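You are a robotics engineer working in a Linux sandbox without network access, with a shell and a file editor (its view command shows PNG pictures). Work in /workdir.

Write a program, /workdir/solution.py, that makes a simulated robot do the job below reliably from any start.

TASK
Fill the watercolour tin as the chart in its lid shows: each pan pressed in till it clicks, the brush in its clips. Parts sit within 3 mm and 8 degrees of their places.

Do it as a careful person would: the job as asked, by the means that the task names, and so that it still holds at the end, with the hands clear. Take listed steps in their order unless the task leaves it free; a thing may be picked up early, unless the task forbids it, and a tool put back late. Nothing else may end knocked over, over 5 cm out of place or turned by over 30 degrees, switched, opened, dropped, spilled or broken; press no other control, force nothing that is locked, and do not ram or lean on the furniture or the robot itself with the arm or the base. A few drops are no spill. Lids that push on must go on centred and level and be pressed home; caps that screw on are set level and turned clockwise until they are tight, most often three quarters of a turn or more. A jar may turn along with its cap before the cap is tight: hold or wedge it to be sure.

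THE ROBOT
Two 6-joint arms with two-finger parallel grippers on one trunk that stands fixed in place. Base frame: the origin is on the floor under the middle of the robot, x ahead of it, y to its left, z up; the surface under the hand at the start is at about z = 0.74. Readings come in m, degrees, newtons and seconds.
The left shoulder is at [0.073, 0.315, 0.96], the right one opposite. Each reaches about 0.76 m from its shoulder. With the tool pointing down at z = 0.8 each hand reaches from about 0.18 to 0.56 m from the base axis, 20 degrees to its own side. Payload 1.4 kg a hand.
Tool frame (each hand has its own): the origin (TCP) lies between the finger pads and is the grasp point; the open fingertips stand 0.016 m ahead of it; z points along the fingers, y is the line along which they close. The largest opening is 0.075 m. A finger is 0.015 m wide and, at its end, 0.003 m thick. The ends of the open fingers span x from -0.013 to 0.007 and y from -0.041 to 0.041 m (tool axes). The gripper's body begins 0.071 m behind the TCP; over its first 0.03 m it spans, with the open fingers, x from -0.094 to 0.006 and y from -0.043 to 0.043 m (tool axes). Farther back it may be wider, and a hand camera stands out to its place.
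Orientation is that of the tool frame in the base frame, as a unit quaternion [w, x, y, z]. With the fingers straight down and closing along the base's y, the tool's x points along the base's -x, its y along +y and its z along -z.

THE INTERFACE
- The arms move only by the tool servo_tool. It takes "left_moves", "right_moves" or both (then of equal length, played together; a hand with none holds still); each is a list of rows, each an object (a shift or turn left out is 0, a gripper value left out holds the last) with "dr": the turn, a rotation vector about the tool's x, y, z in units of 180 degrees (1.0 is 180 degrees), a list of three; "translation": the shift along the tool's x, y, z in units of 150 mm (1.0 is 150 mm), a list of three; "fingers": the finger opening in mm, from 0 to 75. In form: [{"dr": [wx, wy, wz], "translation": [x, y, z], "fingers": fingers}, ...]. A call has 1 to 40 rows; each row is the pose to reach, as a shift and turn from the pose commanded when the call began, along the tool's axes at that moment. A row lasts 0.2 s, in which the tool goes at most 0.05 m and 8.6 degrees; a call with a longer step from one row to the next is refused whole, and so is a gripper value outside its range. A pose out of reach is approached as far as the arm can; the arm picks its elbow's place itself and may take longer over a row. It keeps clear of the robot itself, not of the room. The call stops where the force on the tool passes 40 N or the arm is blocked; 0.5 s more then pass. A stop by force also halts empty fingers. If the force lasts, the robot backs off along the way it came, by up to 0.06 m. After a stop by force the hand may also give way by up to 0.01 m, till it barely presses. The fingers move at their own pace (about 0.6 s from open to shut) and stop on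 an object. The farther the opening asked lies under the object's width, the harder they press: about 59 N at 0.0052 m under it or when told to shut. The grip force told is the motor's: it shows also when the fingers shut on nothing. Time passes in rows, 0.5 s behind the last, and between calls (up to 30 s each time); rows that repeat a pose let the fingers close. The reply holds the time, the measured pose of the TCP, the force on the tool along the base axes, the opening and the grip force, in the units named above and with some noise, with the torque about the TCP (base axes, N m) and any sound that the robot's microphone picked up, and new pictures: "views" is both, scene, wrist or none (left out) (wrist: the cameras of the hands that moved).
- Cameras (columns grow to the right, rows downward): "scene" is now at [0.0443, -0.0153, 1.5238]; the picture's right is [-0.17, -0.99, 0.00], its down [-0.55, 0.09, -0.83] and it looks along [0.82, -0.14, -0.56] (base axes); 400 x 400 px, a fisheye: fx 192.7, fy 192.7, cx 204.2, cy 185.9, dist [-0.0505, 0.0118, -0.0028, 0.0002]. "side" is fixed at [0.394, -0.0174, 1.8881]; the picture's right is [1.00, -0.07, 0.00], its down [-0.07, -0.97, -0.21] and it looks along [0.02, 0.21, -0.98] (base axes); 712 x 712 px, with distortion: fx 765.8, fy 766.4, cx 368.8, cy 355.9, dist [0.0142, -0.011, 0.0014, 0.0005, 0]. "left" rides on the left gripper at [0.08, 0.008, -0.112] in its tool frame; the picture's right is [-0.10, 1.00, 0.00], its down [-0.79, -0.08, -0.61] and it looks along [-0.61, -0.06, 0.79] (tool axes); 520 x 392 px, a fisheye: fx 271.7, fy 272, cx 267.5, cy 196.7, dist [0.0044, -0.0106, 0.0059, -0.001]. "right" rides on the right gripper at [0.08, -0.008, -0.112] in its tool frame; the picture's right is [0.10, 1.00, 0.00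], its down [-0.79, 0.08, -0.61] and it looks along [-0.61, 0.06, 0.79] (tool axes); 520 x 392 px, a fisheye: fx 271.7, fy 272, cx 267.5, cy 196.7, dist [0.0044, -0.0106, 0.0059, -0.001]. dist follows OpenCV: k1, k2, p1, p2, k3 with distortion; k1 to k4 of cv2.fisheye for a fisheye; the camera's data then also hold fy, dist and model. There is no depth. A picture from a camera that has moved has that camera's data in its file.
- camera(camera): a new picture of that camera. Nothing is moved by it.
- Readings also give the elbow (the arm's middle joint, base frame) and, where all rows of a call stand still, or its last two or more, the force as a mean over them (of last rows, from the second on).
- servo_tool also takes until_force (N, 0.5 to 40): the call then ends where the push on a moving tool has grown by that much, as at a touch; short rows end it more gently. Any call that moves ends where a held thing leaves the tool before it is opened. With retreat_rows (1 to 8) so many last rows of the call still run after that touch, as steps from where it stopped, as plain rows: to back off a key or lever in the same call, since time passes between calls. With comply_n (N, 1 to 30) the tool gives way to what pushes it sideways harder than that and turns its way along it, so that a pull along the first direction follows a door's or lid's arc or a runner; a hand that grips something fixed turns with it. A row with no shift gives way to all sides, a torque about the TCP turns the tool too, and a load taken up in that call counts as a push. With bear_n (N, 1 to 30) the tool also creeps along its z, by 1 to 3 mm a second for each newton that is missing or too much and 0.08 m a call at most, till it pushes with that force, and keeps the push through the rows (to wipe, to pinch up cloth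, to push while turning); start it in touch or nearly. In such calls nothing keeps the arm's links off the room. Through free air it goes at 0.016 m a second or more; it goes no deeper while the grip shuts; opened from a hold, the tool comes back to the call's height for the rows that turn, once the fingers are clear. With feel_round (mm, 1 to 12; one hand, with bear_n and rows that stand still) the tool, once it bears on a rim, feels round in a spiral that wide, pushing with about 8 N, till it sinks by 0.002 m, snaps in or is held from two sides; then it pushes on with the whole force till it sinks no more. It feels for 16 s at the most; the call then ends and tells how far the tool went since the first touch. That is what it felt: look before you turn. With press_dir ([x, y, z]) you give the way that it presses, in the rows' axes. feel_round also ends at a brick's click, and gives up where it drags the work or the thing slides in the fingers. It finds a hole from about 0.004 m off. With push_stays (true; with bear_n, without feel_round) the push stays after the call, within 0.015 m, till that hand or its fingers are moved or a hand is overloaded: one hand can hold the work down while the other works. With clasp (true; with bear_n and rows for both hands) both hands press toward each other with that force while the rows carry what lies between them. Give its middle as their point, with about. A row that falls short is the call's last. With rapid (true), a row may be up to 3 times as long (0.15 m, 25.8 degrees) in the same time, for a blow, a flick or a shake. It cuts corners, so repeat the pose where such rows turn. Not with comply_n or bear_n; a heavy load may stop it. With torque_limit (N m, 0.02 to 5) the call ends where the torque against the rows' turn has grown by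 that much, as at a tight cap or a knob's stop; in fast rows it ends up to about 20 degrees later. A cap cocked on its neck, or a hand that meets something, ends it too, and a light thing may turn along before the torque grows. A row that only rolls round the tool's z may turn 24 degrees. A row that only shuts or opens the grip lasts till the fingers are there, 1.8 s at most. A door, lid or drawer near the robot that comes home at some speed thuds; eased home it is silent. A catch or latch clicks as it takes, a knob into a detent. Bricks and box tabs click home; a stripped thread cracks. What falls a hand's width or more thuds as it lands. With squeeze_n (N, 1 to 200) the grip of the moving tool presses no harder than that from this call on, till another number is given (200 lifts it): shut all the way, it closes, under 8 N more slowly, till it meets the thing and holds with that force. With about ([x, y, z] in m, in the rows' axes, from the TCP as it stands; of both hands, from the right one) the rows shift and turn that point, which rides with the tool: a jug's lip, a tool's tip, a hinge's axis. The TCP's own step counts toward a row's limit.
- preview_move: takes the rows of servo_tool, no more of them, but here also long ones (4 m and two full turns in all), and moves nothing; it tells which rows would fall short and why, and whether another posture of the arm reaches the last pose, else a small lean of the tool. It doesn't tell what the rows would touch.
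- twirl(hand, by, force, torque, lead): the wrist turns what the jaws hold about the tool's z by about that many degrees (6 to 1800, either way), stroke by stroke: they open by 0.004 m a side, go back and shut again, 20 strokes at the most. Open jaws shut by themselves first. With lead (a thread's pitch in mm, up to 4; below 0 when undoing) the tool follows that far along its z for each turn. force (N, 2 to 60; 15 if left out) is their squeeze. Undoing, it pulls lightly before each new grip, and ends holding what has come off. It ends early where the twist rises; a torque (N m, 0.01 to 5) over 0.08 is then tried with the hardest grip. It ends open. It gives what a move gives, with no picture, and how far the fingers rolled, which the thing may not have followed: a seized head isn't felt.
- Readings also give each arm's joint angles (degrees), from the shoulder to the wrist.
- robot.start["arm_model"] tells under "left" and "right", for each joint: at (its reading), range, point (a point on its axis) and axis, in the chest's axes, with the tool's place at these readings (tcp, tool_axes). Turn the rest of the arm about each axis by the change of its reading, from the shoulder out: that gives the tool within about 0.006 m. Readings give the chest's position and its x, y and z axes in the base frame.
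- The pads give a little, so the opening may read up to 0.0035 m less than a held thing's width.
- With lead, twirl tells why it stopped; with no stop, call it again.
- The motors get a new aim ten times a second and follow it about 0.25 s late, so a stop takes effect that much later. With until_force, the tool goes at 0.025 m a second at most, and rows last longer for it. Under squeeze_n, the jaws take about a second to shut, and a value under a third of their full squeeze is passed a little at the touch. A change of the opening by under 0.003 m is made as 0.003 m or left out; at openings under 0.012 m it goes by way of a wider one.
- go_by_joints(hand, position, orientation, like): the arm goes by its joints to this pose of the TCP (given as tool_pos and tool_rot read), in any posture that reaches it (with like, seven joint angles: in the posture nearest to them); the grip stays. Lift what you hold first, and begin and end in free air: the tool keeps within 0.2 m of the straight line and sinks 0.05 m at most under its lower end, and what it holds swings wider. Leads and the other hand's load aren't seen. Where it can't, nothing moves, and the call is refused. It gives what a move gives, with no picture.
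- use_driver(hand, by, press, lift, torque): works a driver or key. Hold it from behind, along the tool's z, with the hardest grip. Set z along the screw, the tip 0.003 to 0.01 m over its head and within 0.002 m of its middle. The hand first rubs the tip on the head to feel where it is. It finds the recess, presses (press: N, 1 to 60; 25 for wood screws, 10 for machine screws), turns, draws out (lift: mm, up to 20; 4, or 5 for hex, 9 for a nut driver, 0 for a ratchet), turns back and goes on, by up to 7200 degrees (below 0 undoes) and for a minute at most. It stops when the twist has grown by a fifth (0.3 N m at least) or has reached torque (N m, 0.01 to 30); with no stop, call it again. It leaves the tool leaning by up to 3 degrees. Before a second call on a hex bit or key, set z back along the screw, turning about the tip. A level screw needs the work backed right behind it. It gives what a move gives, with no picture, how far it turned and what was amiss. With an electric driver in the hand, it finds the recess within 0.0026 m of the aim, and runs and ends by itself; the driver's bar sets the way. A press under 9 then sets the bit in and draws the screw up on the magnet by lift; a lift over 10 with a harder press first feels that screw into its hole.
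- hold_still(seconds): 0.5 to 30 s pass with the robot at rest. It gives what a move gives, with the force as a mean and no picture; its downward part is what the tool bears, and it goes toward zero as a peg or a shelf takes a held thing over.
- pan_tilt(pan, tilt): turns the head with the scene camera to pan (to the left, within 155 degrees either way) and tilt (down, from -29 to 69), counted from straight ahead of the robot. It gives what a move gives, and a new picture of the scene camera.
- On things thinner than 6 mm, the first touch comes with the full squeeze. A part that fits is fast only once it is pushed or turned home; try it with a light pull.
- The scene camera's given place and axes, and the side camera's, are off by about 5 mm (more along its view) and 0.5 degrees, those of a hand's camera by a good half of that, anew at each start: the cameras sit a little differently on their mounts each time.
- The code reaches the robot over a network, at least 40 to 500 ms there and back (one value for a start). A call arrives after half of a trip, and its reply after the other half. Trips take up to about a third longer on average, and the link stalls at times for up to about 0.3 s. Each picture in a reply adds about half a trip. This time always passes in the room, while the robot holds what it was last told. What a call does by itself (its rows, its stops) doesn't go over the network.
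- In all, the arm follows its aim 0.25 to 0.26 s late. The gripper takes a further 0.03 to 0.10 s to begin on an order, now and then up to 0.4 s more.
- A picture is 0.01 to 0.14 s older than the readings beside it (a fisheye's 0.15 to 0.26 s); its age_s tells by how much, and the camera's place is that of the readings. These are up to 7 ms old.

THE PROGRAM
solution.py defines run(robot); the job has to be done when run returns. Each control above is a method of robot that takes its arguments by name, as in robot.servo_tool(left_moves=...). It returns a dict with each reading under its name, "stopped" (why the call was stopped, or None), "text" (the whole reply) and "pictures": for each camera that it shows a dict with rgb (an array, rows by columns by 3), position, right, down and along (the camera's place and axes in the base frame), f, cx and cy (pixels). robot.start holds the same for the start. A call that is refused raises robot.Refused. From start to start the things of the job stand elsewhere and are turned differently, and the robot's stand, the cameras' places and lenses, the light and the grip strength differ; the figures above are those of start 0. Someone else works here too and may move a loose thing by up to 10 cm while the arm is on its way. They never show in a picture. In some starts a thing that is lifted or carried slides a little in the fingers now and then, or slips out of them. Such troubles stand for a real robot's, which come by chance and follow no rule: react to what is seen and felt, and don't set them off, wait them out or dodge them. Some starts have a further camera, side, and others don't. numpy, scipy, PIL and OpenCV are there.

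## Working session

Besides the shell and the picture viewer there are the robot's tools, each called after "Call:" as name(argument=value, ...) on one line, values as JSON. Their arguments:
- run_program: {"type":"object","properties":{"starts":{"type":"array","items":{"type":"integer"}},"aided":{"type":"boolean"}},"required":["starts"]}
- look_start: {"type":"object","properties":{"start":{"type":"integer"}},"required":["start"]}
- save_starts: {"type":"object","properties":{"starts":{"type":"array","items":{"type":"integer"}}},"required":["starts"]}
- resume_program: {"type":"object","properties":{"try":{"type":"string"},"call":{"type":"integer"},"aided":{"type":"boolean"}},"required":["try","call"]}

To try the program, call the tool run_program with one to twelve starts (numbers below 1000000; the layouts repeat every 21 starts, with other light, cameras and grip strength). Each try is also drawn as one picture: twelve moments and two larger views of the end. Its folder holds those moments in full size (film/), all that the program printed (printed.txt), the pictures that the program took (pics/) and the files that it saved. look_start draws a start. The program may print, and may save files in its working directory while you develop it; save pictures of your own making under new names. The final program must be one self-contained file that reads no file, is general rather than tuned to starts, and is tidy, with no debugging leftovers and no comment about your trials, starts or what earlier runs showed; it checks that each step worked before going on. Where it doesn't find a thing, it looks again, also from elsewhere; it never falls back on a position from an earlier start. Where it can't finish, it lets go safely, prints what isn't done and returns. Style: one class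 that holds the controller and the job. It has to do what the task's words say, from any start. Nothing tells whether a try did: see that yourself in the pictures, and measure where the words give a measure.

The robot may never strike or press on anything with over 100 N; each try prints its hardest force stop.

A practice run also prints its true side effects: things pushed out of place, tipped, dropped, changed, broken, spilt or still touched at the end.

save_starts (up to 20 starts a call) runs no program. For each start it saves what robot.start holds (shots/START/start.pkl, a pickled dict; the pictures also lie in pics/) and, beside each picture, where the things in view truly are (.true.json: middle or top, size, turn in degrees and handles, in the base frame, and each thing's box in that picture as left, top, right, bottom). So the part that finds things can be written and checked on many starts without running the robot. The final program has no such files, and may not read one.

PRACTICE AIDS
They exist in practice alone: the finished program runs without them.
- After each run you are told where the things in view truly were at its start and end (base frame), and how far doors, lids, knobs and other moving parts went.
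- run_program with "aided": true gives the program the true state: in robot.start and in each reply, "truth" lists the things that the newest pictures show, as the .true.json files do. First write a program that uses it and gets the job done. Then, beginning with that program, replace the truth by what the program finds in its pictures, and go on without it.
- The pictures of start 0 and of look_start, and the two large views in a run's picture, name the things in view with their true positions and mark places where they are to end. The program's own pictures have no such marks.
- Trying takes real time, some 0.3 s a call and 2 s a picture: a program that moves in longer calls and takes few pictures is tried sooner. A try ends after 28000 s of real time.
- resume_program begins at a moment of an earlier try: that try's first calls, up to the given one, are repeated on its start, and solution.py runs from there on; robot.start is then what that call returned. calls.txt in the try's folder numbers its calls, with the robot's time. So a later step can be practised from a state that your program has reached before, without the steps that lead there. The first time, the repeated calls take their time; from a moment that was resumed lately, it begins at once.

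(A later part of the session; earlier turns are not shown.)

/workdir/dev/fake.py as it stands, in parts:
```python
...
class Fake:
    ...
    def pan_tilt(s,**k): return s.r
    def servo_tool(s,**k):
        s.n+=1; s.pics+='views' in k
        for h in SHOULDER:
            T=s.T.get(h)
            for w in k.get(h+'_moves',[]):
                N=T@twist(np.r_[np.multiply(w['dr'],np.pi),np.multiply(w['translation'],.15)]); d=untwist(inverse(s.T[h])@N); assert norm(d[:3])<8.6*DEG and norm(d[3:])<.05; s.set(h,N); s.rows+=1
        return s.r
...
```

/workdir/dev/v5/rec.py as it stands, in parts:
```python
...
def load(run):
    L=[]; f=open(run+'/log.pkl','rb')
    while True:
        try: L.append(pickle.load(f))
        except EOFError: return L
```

```bash
cd /workdir; ls runs/035_start101/pics | grep png | tr '\n' ' '; echo; awk '$2>990 && $2<1260' runs/035_start101/calls.txt | tr '\n' ';' | sed 's/servo_tool//g'; cat runs/035_start101/pics/$(ls runs/035_start101/pics | grep json | sed -n 80p); cat dev/rec.py; cat dev/snap.py; cat dev/fake.py
```

```text
000_left.png 000_right.png 000_scene.png 000_side.png 003_left.png 006_left.png 011_right.png 014_right.png 017_scene.png 021_right.png 024_right.png 027_right.png 030_right.png 032_right.png 035_right.png 038_right.png 041_right.png 047_left.png 050_left.png 052_left.png 056_left.png 059_left.png 062_left.png 064_left.png 067_left.png 070_left.png 074_left.png 076_left.png 085_left.png 088_left.png 090_left.png 095_left.png 109_left.png 111_left.png 113_left.png 123_left.png 125_left.png 128_left.png 131_left.png 142_left.png 144_left.png 147_left.png 158_left.png 171_left.png 173_left.png 176_left.png 178_left.png 188_left.png 190_left.png 193_left.png 196_left.png 206_left.png 208_left.png 210_left.png 218_left.png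 220_left.png 223_left.png 226_left.png 234_left.png 236_left.png 246_left.png 251_left.png 264_left.png 267_left.png 269_left.png 276_left.png 279_left.png 284_left.png 292_left.png 307_right.png 309_right.png 311_right.png 319_right.png 321_right.png 323_right.png 325_right.png 335_right.png 338_right.png 340_right.png 346_right.png 348_right.png 350_right.png 354_right.png 364_right.png 366_right.png 369_right.png 378_right.png 380_right.png 383_right.png 385_right.png 394_right.png 396_right.png 411_right.png 416_right.png 437_right.png 440_right.png 453_right.png 457_left.png 459_left.png 461_left.png 471_left.png 491_left.png 493_left.png 498_left.png 513_left.png 515_left.png 517_left.png 519_left.png 531_left.png 539_left.png 541_left.png 543_left.png 545_left.png 554_left.png 562_left.png 564_left.png 566_left.png 568_left.png 574_left.png 576_left.png 578_left.png 585_left.png 600_left.png 602_left.png 614_left.png 616_left.png 630_left.png 632_left.png 634_left.png 642_left.png 644_left.png 651_left.png 660_left.png 680_left.png 689_left.png 710_left.png 712_left.png 721_left.png 731_left.png 750_left.png 759_left.png 779_left.png 788_left.png 810_left.png 812_left.png 818_left.png 832_right.png 834_right.png 838_right.png 844_right.png 846_right.png 848_right.png 851_right.png 856_right.png 876_right.png 881_left.png 883_left.png 885_left.png 898_left.png 900_left.png 903_left.png 907_left.png 920_left.png 
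386 991.6 s ;387 994.8 s ;388 996.9 s ;389 998.6 s ;390 1000.3 s ;391 1002.0 s ;392 1003.8 s ;393 1005.7 s ;394 1007.6 s ;395 1010.3 s ;396 1011.2 s ;397 1016.8 s ;398 1017.7 s go_by_joints;399 1022.6 s ;400 1023.5 s ;401 1028.2 s ;402 1029.1 s ;403 1033.7 s ;404 1034.5 s ;405 1039.0 s ;406 1042.3 s ;407 1045.0 s ;408 1046.9 s ;409 1048.7 s ;410 1050.3 s ;411 1053.1 s ;412 1055.8 s ;413 1056.7 s ;414 1082.5 s ;415 1085.3 s ;416 1090.0 s ;417 1094.1 s ;418 1098.0 s ;419 1102.1 s ;420 1106.8 s ;421 1110.8 s ;422 1114.9 s ;423 1118.4 s ;424 1121.9 s ;425 1125.4 s ;426 1129.0 s ;427 1132.5 s ;428 1136.0 s ;429 1137.1 s ;430 1139.0 s ;431 1141.8 s ;432 1142.7 s ;433 1152.5 s ;434 1153.5 s ;435 1158.3 s ;436 1162.2 s ;437 1166.0 s ;438 1169.5 s ;439 1170.5 s ;440 1174.6 s ;441 1178.1 s ;442 1181.7 s ;443 1185.2 s ;444 1188.7 s ;445 1190.6 s ;446 1192.3 s ;447 1194.0 s ;448 1195.7 s ;449 1197.4 s ;450 1199.3 s ;451 1201.3 s ;452 1204.0 s ;453 1204.9 s ;454 1209.4 s ;455 1210.3 s ;456 1214.7 s ;457 1215.6 s ;458 1220.7 s ;459 1221.6 s ;460 1225.3 s ;461 1228.4 s ;462 1232.0 s ;463 1235.5 s ;464 1238.8 s ;465 1242.1 s ;466 1244.0 s ;467 1245.6 s ;468 1248.4 s ;469 1251.1 s ;470 1252.0 s ;471 1256.0 s ;{"position": [0.3253, -0.0601, 1.0088], "right": [-0.5519, 0.8331, 0.0389], "down": [0.646, 0.3975, 0.6517], "along": [0.5274, 0.3847, -0.7575], "f": 271.7, "cx": 267.5, "cy": 196.7, "fy": 272.0, "dist": [0.0044, -0.0106, 0.0059, -0.001], "model": "fisheye", "age_s": 0.202}import pickle,cv2,numpy as np,copy,time
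def pack(r):
    r=dict(r); P={}
    for k,p in (r.get('pictures') or {}).items():
        p=dict(p); p['png']=cv2.imencode('.png',p.pop('rgb'),[cv2.IMWRITE_PNG_COMPRESSION,1])[1]; P[k]=p
    r['pictures']=P; return r
def unpack(r):
    r=dict(r); r['pictures']={k:dict(p,rgb=cv2.imdecode(p['png'],1)) for k,p in r['pictures'].items()}; return r
class Rec:
    def __init__(s,robot,strip=False):
        s.r=robot; s.Refused=robot.Refused; s.f=open('log.pkl','wb'); s.n=0; s.strip=strip; s.note={}; s.hook=None
        pickle.dump(('start',{},pack(robot.start),{}),s.f); s.start=robot.start; s.last=robot.start
    def __getattr__(s,name):
        def call(**kw):
            try: r=getattr(s.r,name)(**kw)
            except s.Refused as e:
                pickle.dump((name,kw,{'refused':str(e),'pictures':{}},{}),s.f); s.n+=1; raise
            s.n+=1; s.last=r; pickle.dump((name,kw,pack(r),s.hook() if s.hook else {}),s.f); s.f.flush(); return r
        return call
def load(run):
    L=[]; f=open(run+'/log.pkl','rb')
    while True:
        try: L.append(pickle.load(f))
        except EOFError: return L
import pickle,zlib,io,os,numpy as np,rec,cv2
def dump(job,path):
    class P(pickle.Pickler):
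        def persistent_id(s,o):
            if isinstance(o,np.ndarray) and o.ndim>=2 and o.shape[0]>=392 and o.shape[1]>=400:
                if o.ndim==2: return ('free',o.shape,zlib.compress(np.packbits(o).tobytes(),1))
                return ('rgb',zlib.crc32(np.ascontiguousarray(o[::8,::8]).tobytes())) if o.shape[2]==3 else ('none',)
    os.makedirs(os.path.dirname(path),exist_ok=True)
    with open(path,'wb') as f: P(f).dump({k:v for k,v in job.__dict__.items() if k not in('robot','play')})
_C={}
def log(run):
    if run not in _C:
        _C.clear(); L=rec.load(run); idx={}
        for n,e in enumerate(L):
            for k,p in e[2]['pictures'].items(): idx[zlib.crc32(np.ascontiguousarray(cv2.imdecode(p['png'],1)[::8,::8]).tobytes())]=p['png']
        _C[run]=L,idx
    return _C[run]
def load(run,n):
    L,idx=log(run); ns=sorted(int(f[:-4]) for f in os.listdir(run+'/st')); n=max(k for k in ns if k<=n); got={}
    class U(pickle.Unpickler):
        def persistent_load(s,p):
            if p[0]=='free': return np.unpackbits(np.frombuffer(zlib.decompress(p[2]),np.uint8))[:p[1][0]*p[1][1]].reshape(p[1])
            if p[0]=='rgb':
                if p[1] not in got: got[p[1]]=cv2.imdecode(idx[p[1]],1) if p[1] in idx else None
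                return got[p[1]]
    return n,U(open(run+'/st/%d.pkl'%n,'rb')).load()
class Stop(BaseException): pass
class Replay:
    class Refused(Exception): pass
    def __init__(s,run,n=0,stop=10**9):
        s.L=log(run)[0]; s.n=n; s.stop=stop; s.start=rec.unpack(s.L[0][2]); s.hook=None
    def __getattr__(s,name):
        def call(**kw):
            if s.n>=s.stop or s.n+1>=len(s.L) or s.L[s.n+1][0]!=name: raise Stop
            s.n+=1; r=s.L[s.n][2]
            if 'refused' in r: raise s.Refused(r['refused'])
            return rec.unpack(r)
        return call
def job(run,n,stop=None,cls=None,quiet=False):
    """the job at the last snapshot up to call n, on a robot that replays the log; with stop, played on till that call"""
    import dbg,p4,sys
    run='/workdir/runs/'+run; dbg.LOG=open('/dev/null','w') if quiet else sys.stdout; dbg.SNAP=None
    n,st=load(run,n); j=(cls or dbg.Dbg)(Replay(run,n,stop or 10**9)); j.__dict__.update(st); p4.print=j.say
    for t in j.pans+[j.brush]:
        if t and not hasattr(t,'tries'): t.tries=0; t.flat=False; t.precise=True
    if stop:
        try:
            while j.attempt(j.advance): pass
        except Stop: pass
    return j
if __name__=='__main__':
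    import dbg,p4,sys
    for run in sys.argv[1:]:
        run='/workdir/runs/'+run; dbg.LOG=open('/dev/null','w'); dbg.SNAP=run+'/st'; j=dbg.Dbg(Replay(run)); p4.print=j.say
        try: j.run()
        except Stop: print('stopped')
        print(run,j.robot.n,len(j.robot.L))
import sys; sys.path.insert(0,'/workdir/dev')
from p1 import *
import pickle,cam
class Fake:
    Refused=KeyError
    def __init__(s,n):
        s.start=pickle.load(open(f'/workdir/shots/{n}/start.pkl','rb')); s.start['truth']=list(cam.truth(n).values()); s.r=dict(s.start); s.T={}; s.n=0; s.rows=0; s.pics=0
    def set(s,h,T):
        q,m=backward(shift(np.add(SHOULDER[h],(0,0,.96))),T); assert m>0,(np.degrees(q),m)
        s.T[h]=T; s.r={**s.r,h+'_joint angles':np.insert(np.degrees(q)*JOINT_SIGN[h]+JOINT_ZERO,2,0),'stopped':None}
    def go_by_joints(s,hand,position,orientation): s.set(hand,frame(Rotation.from_quat(np.roll(orientation,-1)).as_matrix(),position)); return s.r
    def pan_tilt(s,**k): return s.r
    def servo_tool(s,**k):
        s.n+=1; s.pics+='views' in k
        for h in SHOULDER:
            T=s.T.get(h)
            for w in k.get(h+'_moves',[]):
                N=T@twist(np.r_[np.multiply(w['dr'],np.pi),np.multiply(w['translation'],.15)]); d=untwist(inverse(s.T[h])@N); assert norm(d[:3])<8.6*DEG and norm(d[3:])<.05; s.set(h,N); s.rows+=1
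        return s.r
if __name__=='__main__':
    import collect
    for n in (6,7,9,13,15,16,1,20):
        f=Fake(n); collect.run(f); print(n,f.n,f.rows,f.pics)
```

```bash
cd /workdir; cat > dev/pm.py <<'E'
import sys,glob,cv2,numpy as np,json
run,a,b=sys.argv[1],int(sys.argv[2]),int(sys.argv[3]); w=int(sys.argv[4]) if len(sys.argv)>4 else 320; step=int(sys.argv[5]) if len(sys.argv)>5 else 1
fs=sorted((int(f.split('/')[-1].split('_')[0]),f) for f in glob.glob(f'/workdir/runs/{run}/pics/*.png'))
ims=[]
for n,f in [x for x in fs if a<=x[0]<=b][::step]:
    im=cv2.resize(cv2.imread(f),(w,int(w*392/520)),interpolation=cv2.INTER_AREA); p=json.load(open(f[:-3]+'json'))['position']
    cv2.putText(im,f.split('/')[-1][:-4]+' %d %d %d'%tuple(np.array(p)*1e3),(3,14),0,.45,(255,0,255),1); ims.append(im)
cols=1600//w
while len(ims)%cols: ims.append(np.zeros_like(ims[0]))
cv2.imwrite('/workdir/dev/m1.png',np.vstack([np.hstack(ims[i:i+cols]) for i in range(0,len(ims),cols)]))
E
python dev/pm.py 035_start101 411 568
```

```text
(no output)
```

View /workdir/dev/m1.png

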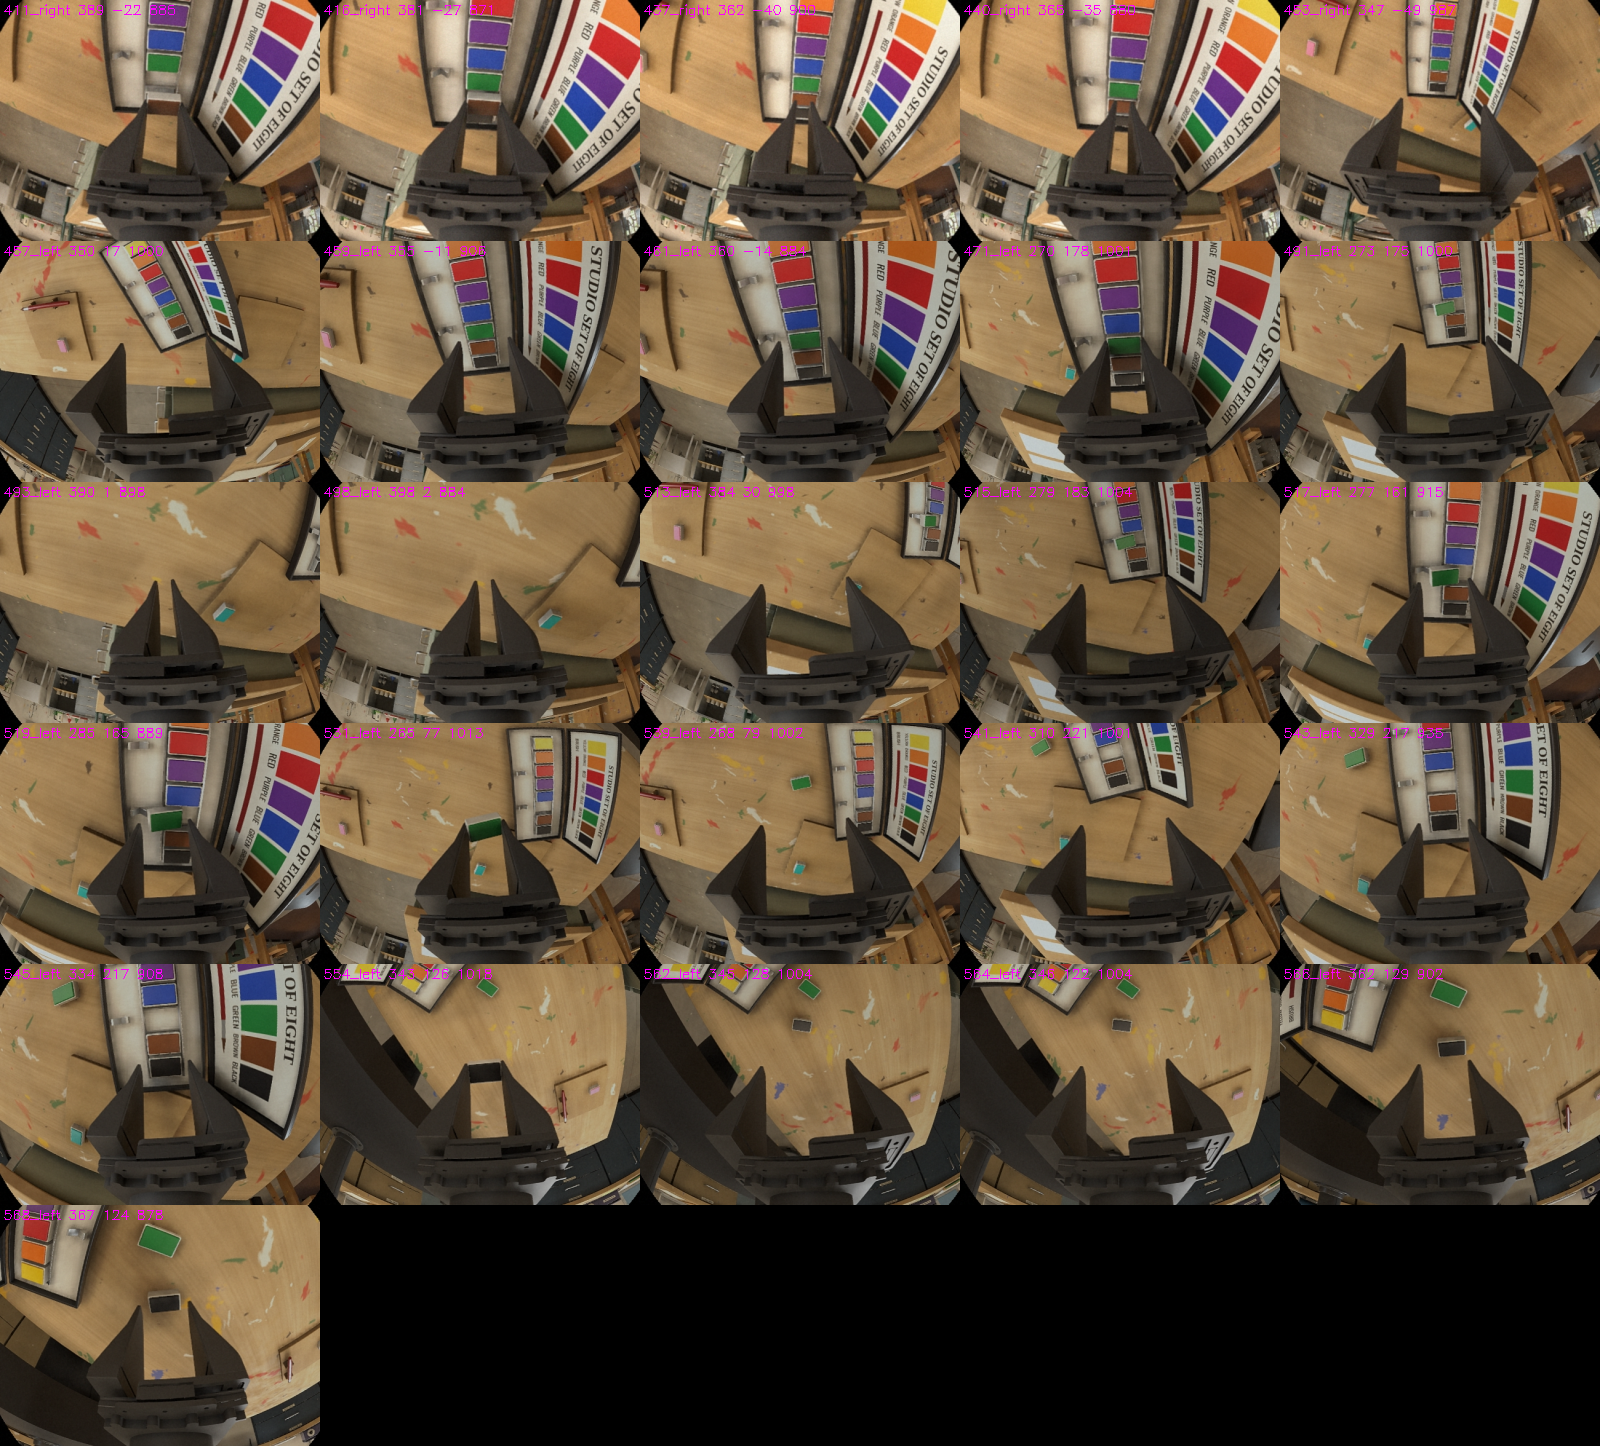

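```bash
cd /workdir; ls runs/035_start106/pics | grep png | tr '\n' ' ' | sed 's/.png//g; s/_left/l/g; s/_right/r/g'; python dev/pm.py 035_start106 17 75
```

```text
000l 000r 000_scene 000_side 003l 006l 011r 013r 016_scene 020r 023r 026r 029r 032r 035r 038r 041r 047l 050l 052l 055l 057l 060l 063l 066l 071r 074r 076r 079r 081r 084r 086r 089r 091r 093r 096r 099r 1003r 1011r 1013r 1015r 1017r 101r 1025r 1027r 1030r 1034r 1045r 1049r 1056r 1060r 1074r 1076r 1078r 108r 1093r 1095r 1097r 1099r 1108r 1110r 1113r 1117r 111r 1128r 1131r 1139r 113r 1146r 1161r 1163r 1166r 1181r 1183r 1185r 1188r 1195r 119r 1206r 1208r 1210r 1212r 1224r 1226r 1229r 1231r 1241r 1243r 1259r 1265r 1278r 1280r 1282r 1296r 1298r 1300r 1302r 1311r 1322r 1324r 1327r 1330r 1340r 1349r 1351r 1353r 1355r 1363r 1365r 1368r 1373r 1386r 138l 1390r 1405r 140l 1410r 1423r 1425r 1428r 142l 1443r 1445r 1447r 1449r 1460r 1472r 1474r 1476r 1483r 1499r 1501r 1504r 1507r 1517r 151l 1525r 1539r 1548r 1569r 1571r 1579r 1595r 1597r 1599r 159l 1601r 1604r 1606r 1608r 1610r 1612r 1614r 1616r 1618r 161l 1620r 1622r 1624r 1626r 1628r 1630r 1632r 1634r 1638r 1640r 1642r 1644r 1647r 1649r 1651r 1653r 1655r 1657r 1659r 1661r 1663r 1665r 1667r 1669r 166r 1671r 1673r 1675r 1677r 1679r 1681r 1683r 1685r 1687r 1689r 168r 1692r 1694r 1696r 1698r 1700r 1702r 1704r 1706r 1710l 1712l 1714l 1716l 1718l 1720l 1722l 1724l 1726l 1728l 1730l 1732l 1734l 1736l 1738l 1740l 1742l 1745l 1747l 1749l 1753r 1755r 1758r 1765r 1767r 1769r 176r 1772r 1783r 1785r 1787r 178r 180r 182r 194r 196r 209r 213r 227r 229r 232r 246r 248r 251r 253r 263r 275r 279l 281l 283l 293l 303l 305l 309r 311r 320r 322r 324r 326r 337r 340r 349r 354r 369r 372r 374r 385r 387r 389r 392r 402r 410r 412r 414r 416r 423r 431r 433r 435r 437r 445r 447r 450r 454r 463r 473r 489l 492l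 494l 500l 509l 511l 516r 518r 531r 533r 535_scene 538r 540r 542r 546r 557l 559l 562l 570l 577l 579l 583r 585r 594r 596r 598r 600r 610l 612l 615l 624l 631l 635r 637r 639r 651r 653r 655r 658r 667r 669r 671r 677r 684r 687r 689r 695r 697r 699r 703r 712r 720r 737r 743r 759r 761r 763r 777r 779r 781r 783r 792r 800r 802r 804r 806r 812r 814r 816r 818r 830r 833r 849r 852r 865r 867r 869r 871r 878r 880r 883r 885r 894r 903r 911r 916r 929r 931r 934r 948r 950r 952r 954r 960r 971r 973r 975r 991r 993r 995r 997r 
```

View /workdir/dev/m1.png

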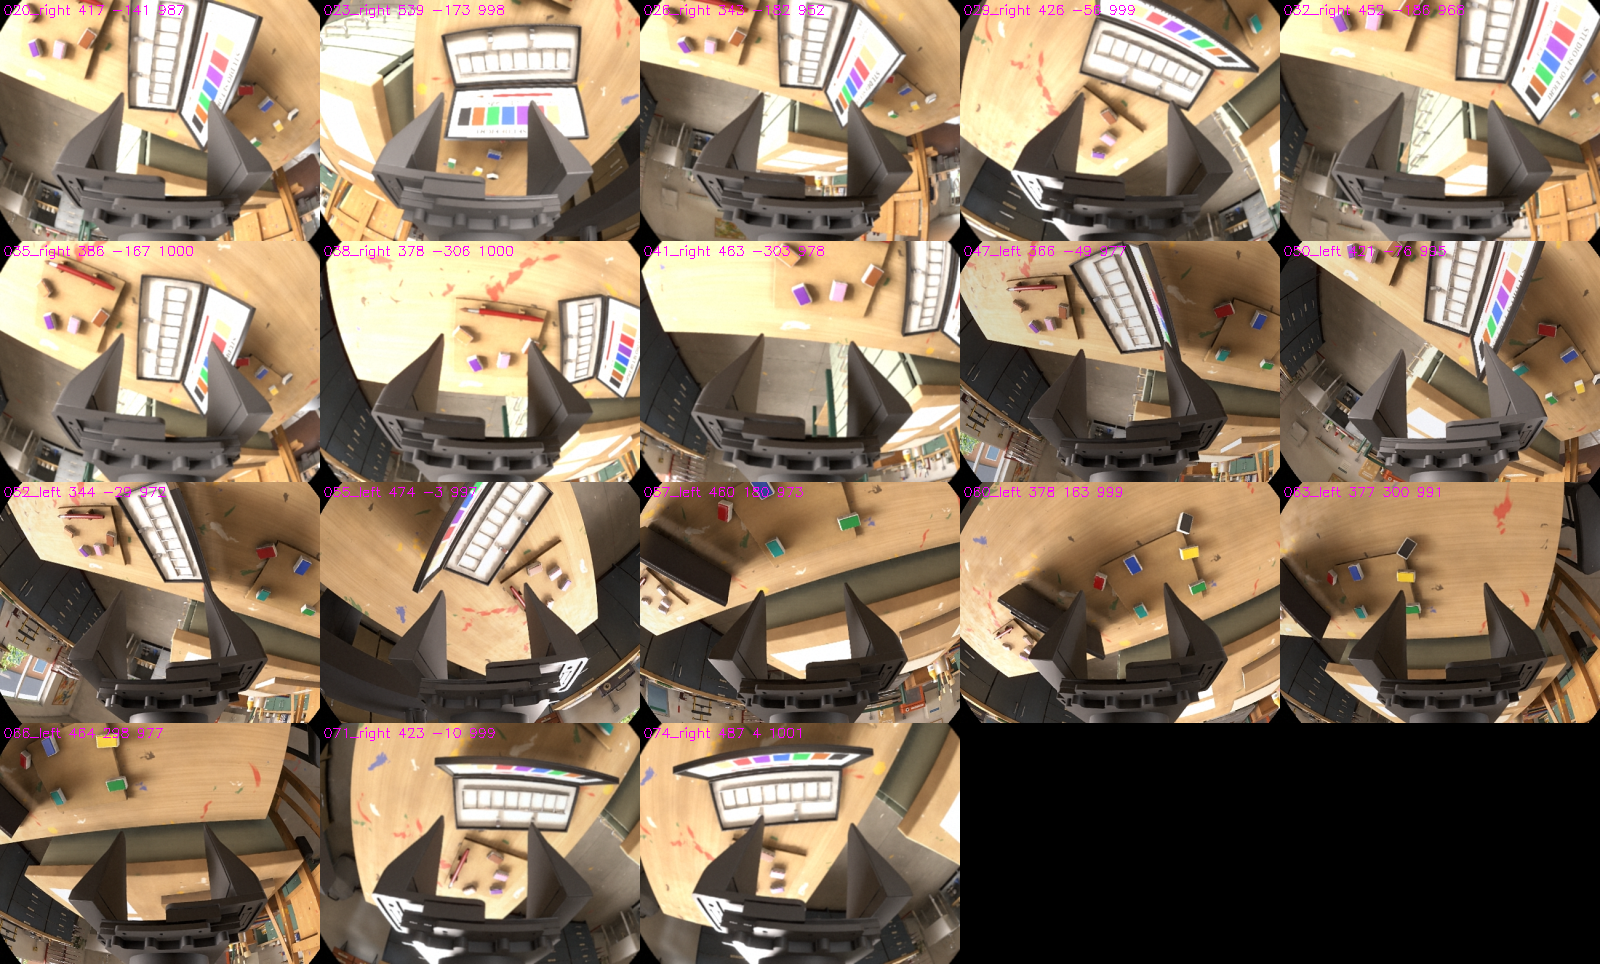

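```bash
cd /workdir; python - <<'E'
import cv2,numpy as np
r='runs/035_start106/pics/'
ims=[cv2.imread(r+n+'.png') for n in ('023_right','020_right','038_right','041_right','047_left','074_right')]
cv2.imwrite('dev/m1.png',np.vstack([np.hstack(ims[:3]),np.hstack(ims[3:])]))
E
ls runs/035_start104/pics | grep png | sort -n | tr '\n' ' ' | sed 's/.png//g; s/_left/l/g; s/_right/r/g'; echo; ls runs/035_start109/pics | grep png | sort -n| tr '\n' ' ' | sed 's/.png//g; s/_left/l/g; s/_right/r/g'; head -20 runs/035_start109/printed.txt
```

```text
000l 000r 000_scene 000_side 003l 006l 011r 014r 016_scene 020r 023r 026r 028r 032r 035r 037r 040r 047l 050l 052l 055l 058l 062l 064l 067l 071l 074l 076l 089l 097l 100l 102l 116l 118l 124l 128l 150l 160l 167l 169l 172l 184l 186l 190l 198l 218l 220l 223l 233l 241l 243l 247r 250r 257r 259r 261r 264r 273r 275r 278r 286r 295r 297r 299r 309r 311r 313r 316r 323r 328r 337r 340r 353r 355r 357r 364r 366r 368r 370r 381r 383r 392r 395r 408r 410r 412r 426r 428r 431r 433r 444r 453r 455r 457r 469r 474r 476r 478r 484r 492r 494r 496r 499r 505r 507r 510r 512r 523r 527r 531r 537l 541r 548l 550l 554l 558l 562l 566l 573r 575r 577r 584r 586r 588r 593r 603r 607r 611r 615r 619r 623r 627r 631r 635r 637r 640r 644l 646l 648l 655l 664l 666l 671r 674r 680r 682r 685r 689r 698r 701r 703r 711r 713r 715r 717r 726r 
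000l 000r 000_scene 000_side 003l 006l 011r 013r 016_scene 020r 023r 025r 028r 030r 034r 037r 039r 046l 049l 052l 054l 057l 060l 062l 065l 070r 073r 075r 078r 080r 083r 085r 088r 090r 093r 096r 106r 109r 112r 116r 126r 129r 134r 149r 157r 159r 162r 164r 173r 175r 179r 182r 192r 194r 197r 205r 208r 211r 214r 225l 227l 230l 236l 244l 246l 250r 253r 260r 262r 267r 273r 285l 287l 289l 296l 298l 303l 309l 325l 330l 343l 346l 359l 361l 363l 372l 379l 381l 385r 389r 397r 399r 402r 412r 428r 437r 452r 461r 478r 480r 483r 495r 497r 499r 502r 519r 539r 543l 545l 547l 556l 558l 560_scene 563l 565l 567_scene 570l 572_scene 575l 577_scene 580l 582l 584l 588l 596l 598l 602r 609l 613l 615l 617l 624l 632l 634l 639r 643r 645r 647r 653r 655r 657_scene 660r 662r 664_scene 667r 669_scene 672r 674_scene 677r 679r 681r 685r 687r 689_scene 692r 694r 696_scene 699r 701_scene 704r 706_scene 709r 711r 714r 723r 732r 752r 761r 781r 785r 795r 797r 802r 804r 807r 814r 822r 824r 826r 840r 842r 845r 847r 850r 853r 859r 866r 868r 870r 872r 879r 881r 883r 888r 890r 892r 896r 898r 900r 904r 906r 908r 912r 914r 916r 921r 923r 925r 929r 931r 933r 937r 939r 941r 945r 947r 949r 953r 955r 958r 962r 964r 966r 968r 970r 972r 974r 976r 978r 982r 986r 988r 992l 994l 998l 1003r 1007r 1011r 1015l 1017l 1021r 1025r 1029r 1033l 1035l 1039r 1043r 1047r 1049r 1053r 1055r 1057r 1060r 1064r 1066r 1068r 1070r 1072r 1076r 1078r 1080r 1082r 1084r 1086r 1090l 1092l 1096r 1100r 1104r 1106r 1111r 1115r 1119r 1121r 1126l 1130l 1132l 1134l 1136l 1138l 1142r 1146r 1148r 1150r 1152r 1155r 1159r 1161r 1163r 1165r 1168r 1172r 1174r 1176r 1178r 1180r 1184r 1186r 1188r 1190r 1192r 1196r 1198r 1200r 1204r 1206r 1208r 1210r 1212r 1214r 1217r A step failed: the tin is not to be found
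A step failed: the thing is not where it was
A step failed: the thing is not where it was, or has another colour
A step failed: the thing is not where it was
A step failed: the tin is not to be found
A step failed: the tin has moved
A step failed: the thing is not where it was, or has another colour
A step failed: the fingers do not hold the thing
A step failed: the thing is not where it was, or has another colour
A step failed: the thing is not where it was, or has another colour
A step failed: the thing is not where it was, or has another colour
A step failed: the thing is not where it was, or has another colour
A step failed: the thing is not where it was, or has another colour
A step failed: the thing is not where it was, or has another colour
A step failed: the thing is not where it was, or has another colour
A step failed: the thing is not where it was, or has another colour
A step failed: the thing is not where it was, or has another colour
A step failed: the thing is not where it was, or has another colour
A step failed: the thing is not where it was, or has another colour
A step failed: the thing is not where it was, or has another colour
```

View /workdir/dev/m1.png

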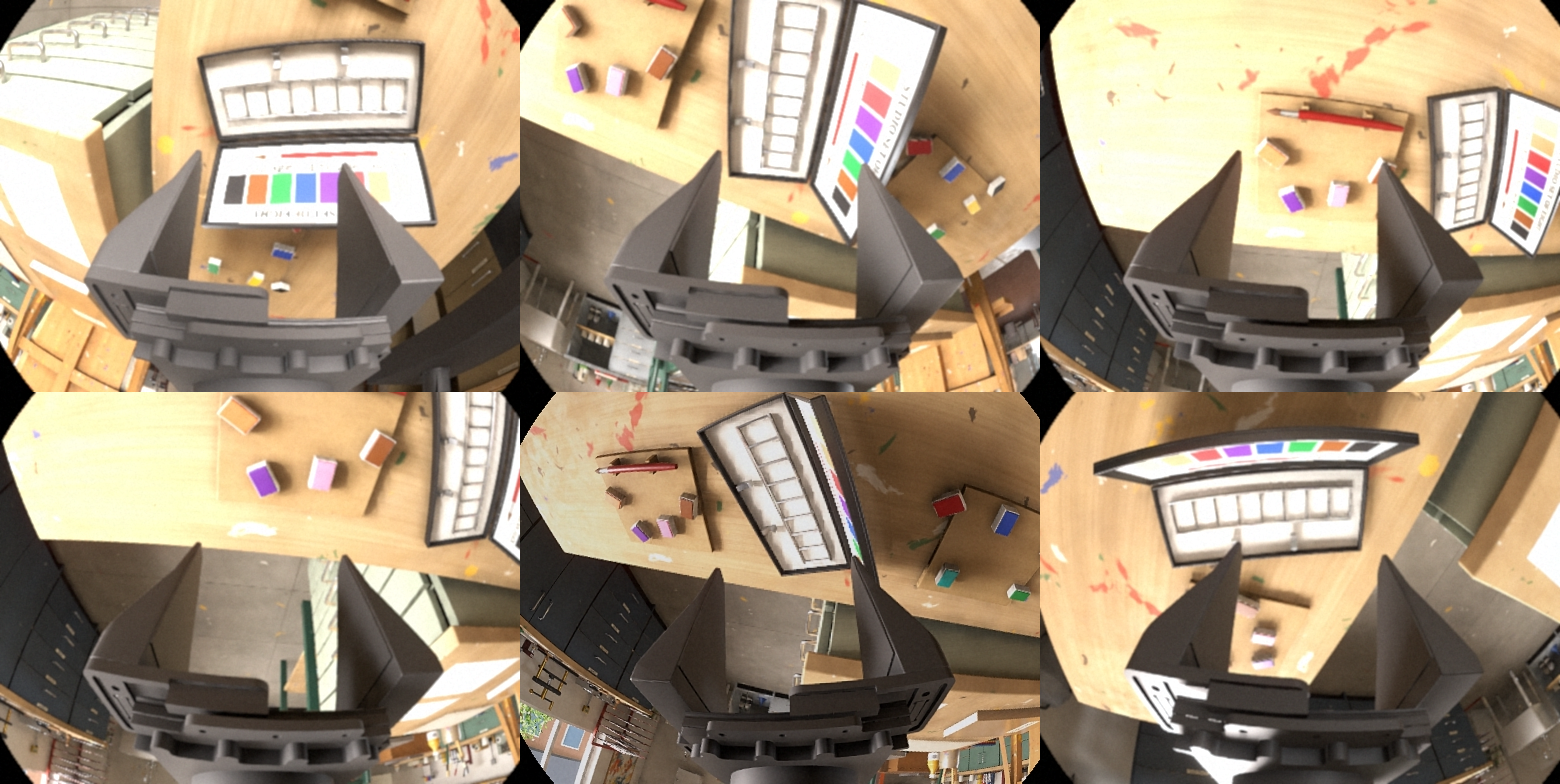

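View /workdir/runs/035_start109/film.png

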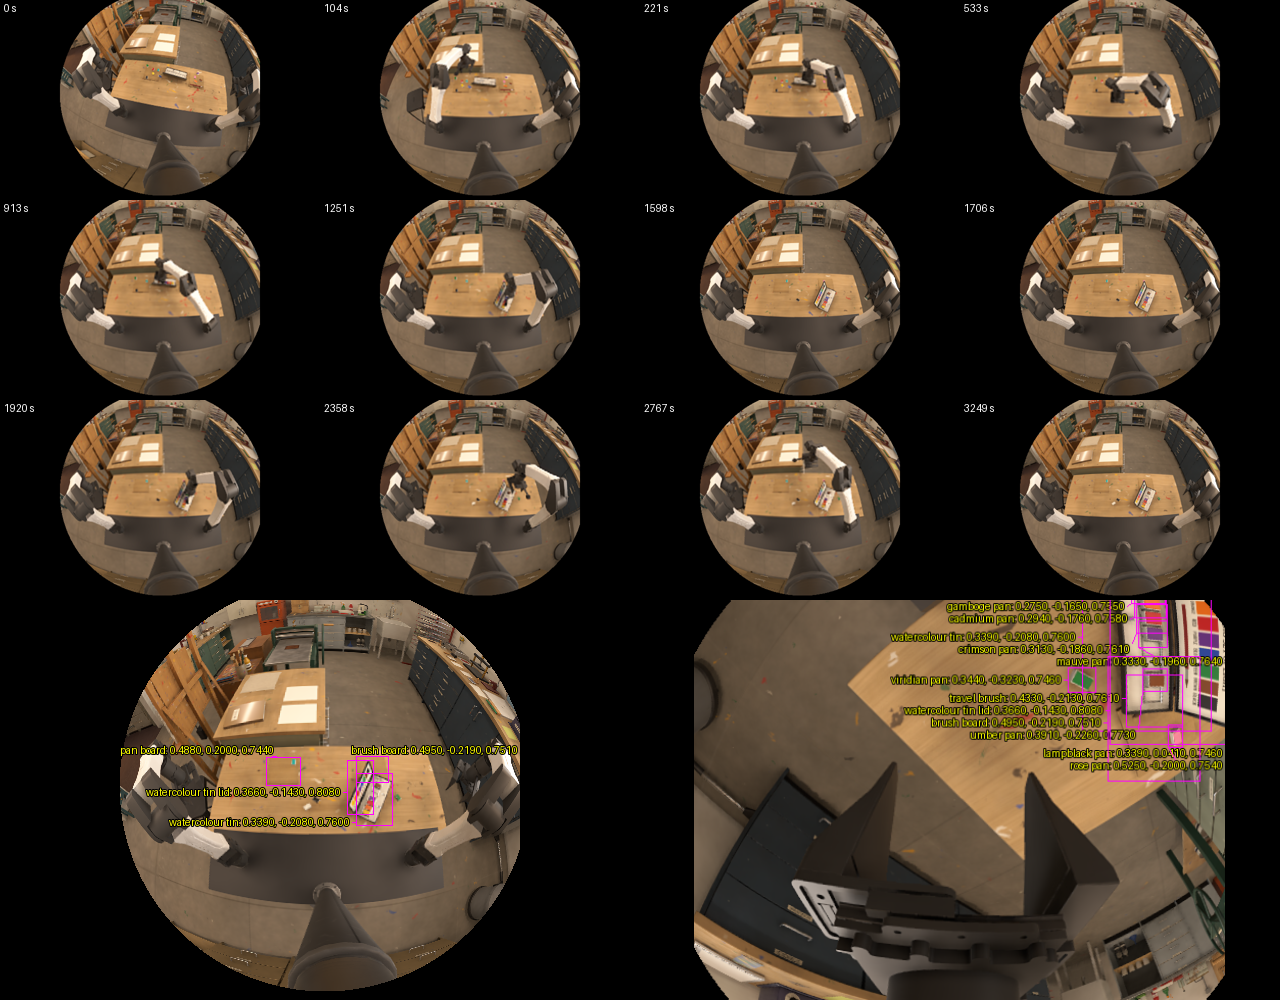

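```bash
cd /workdir; python dev/pm.py 035_start109 385 558
```

```text
(no output)
```

View /workdir/dev/m1.png

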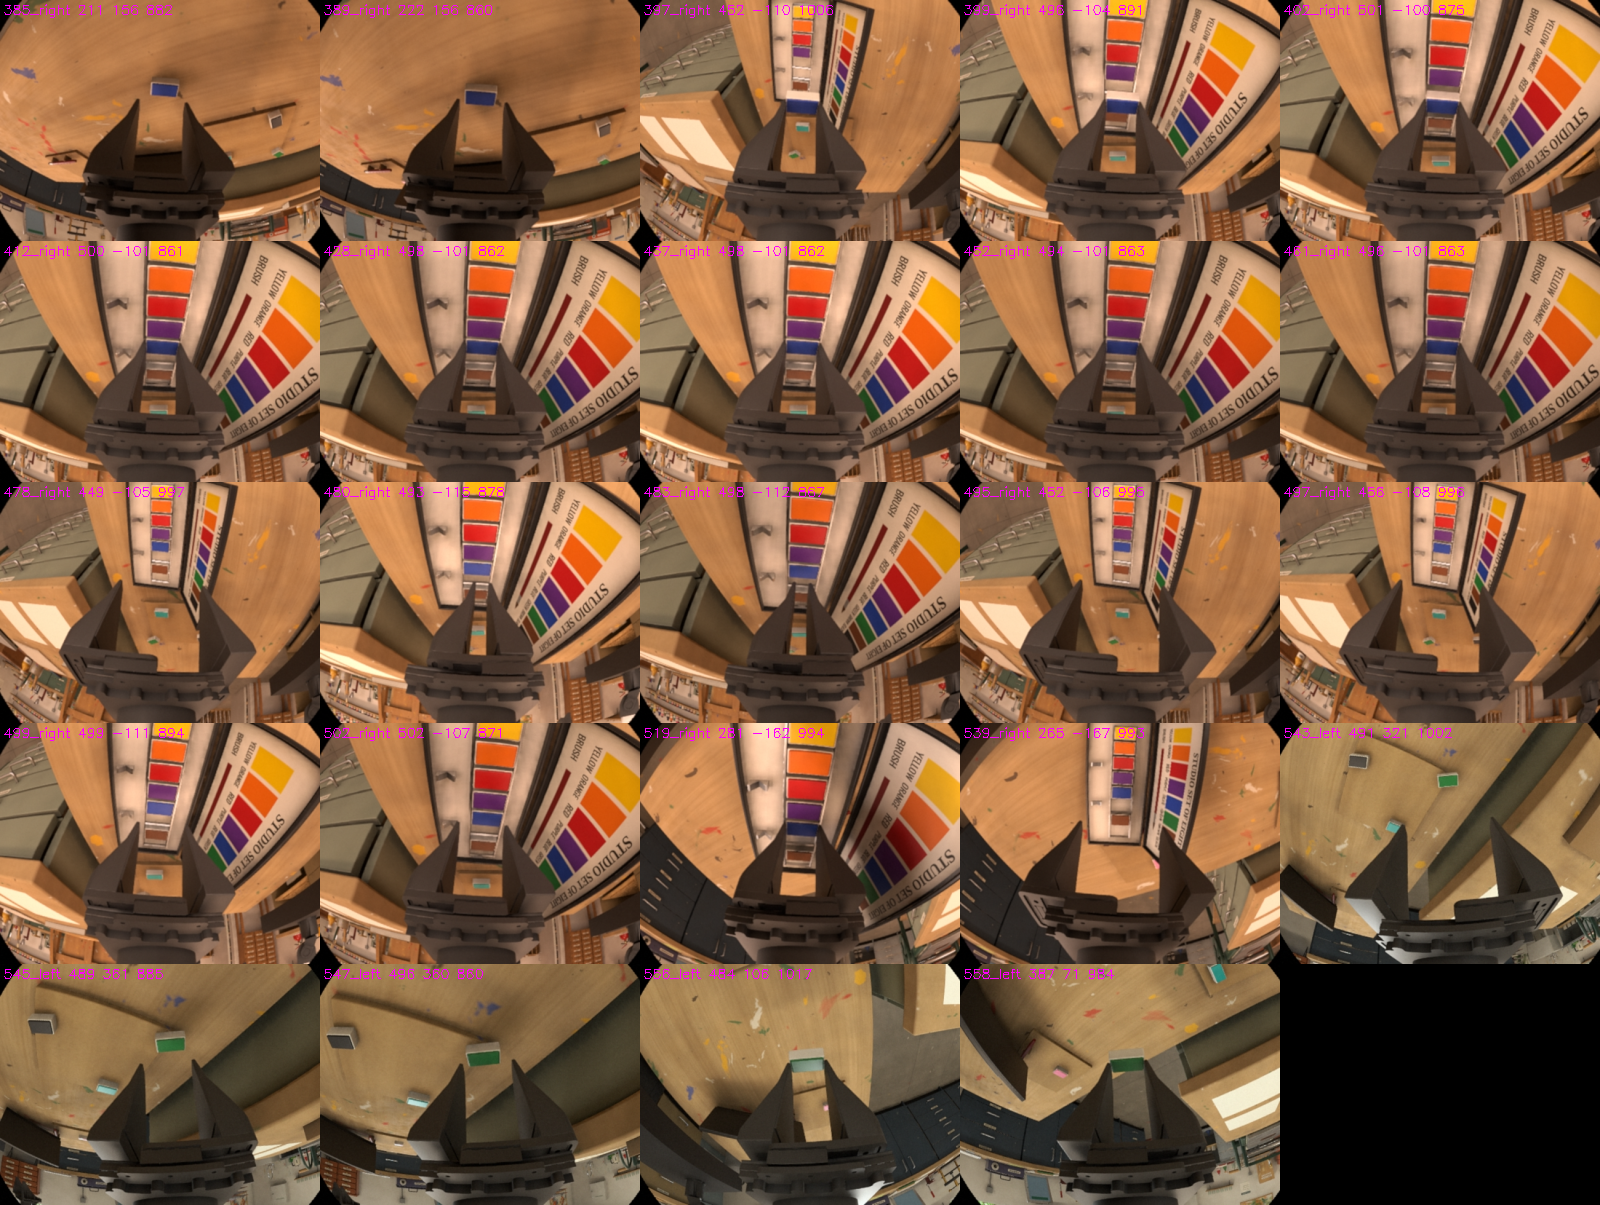

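```bash
cd /workdir; python dev/pm.py 035_start104 523 640
```

```text
(no output)
```

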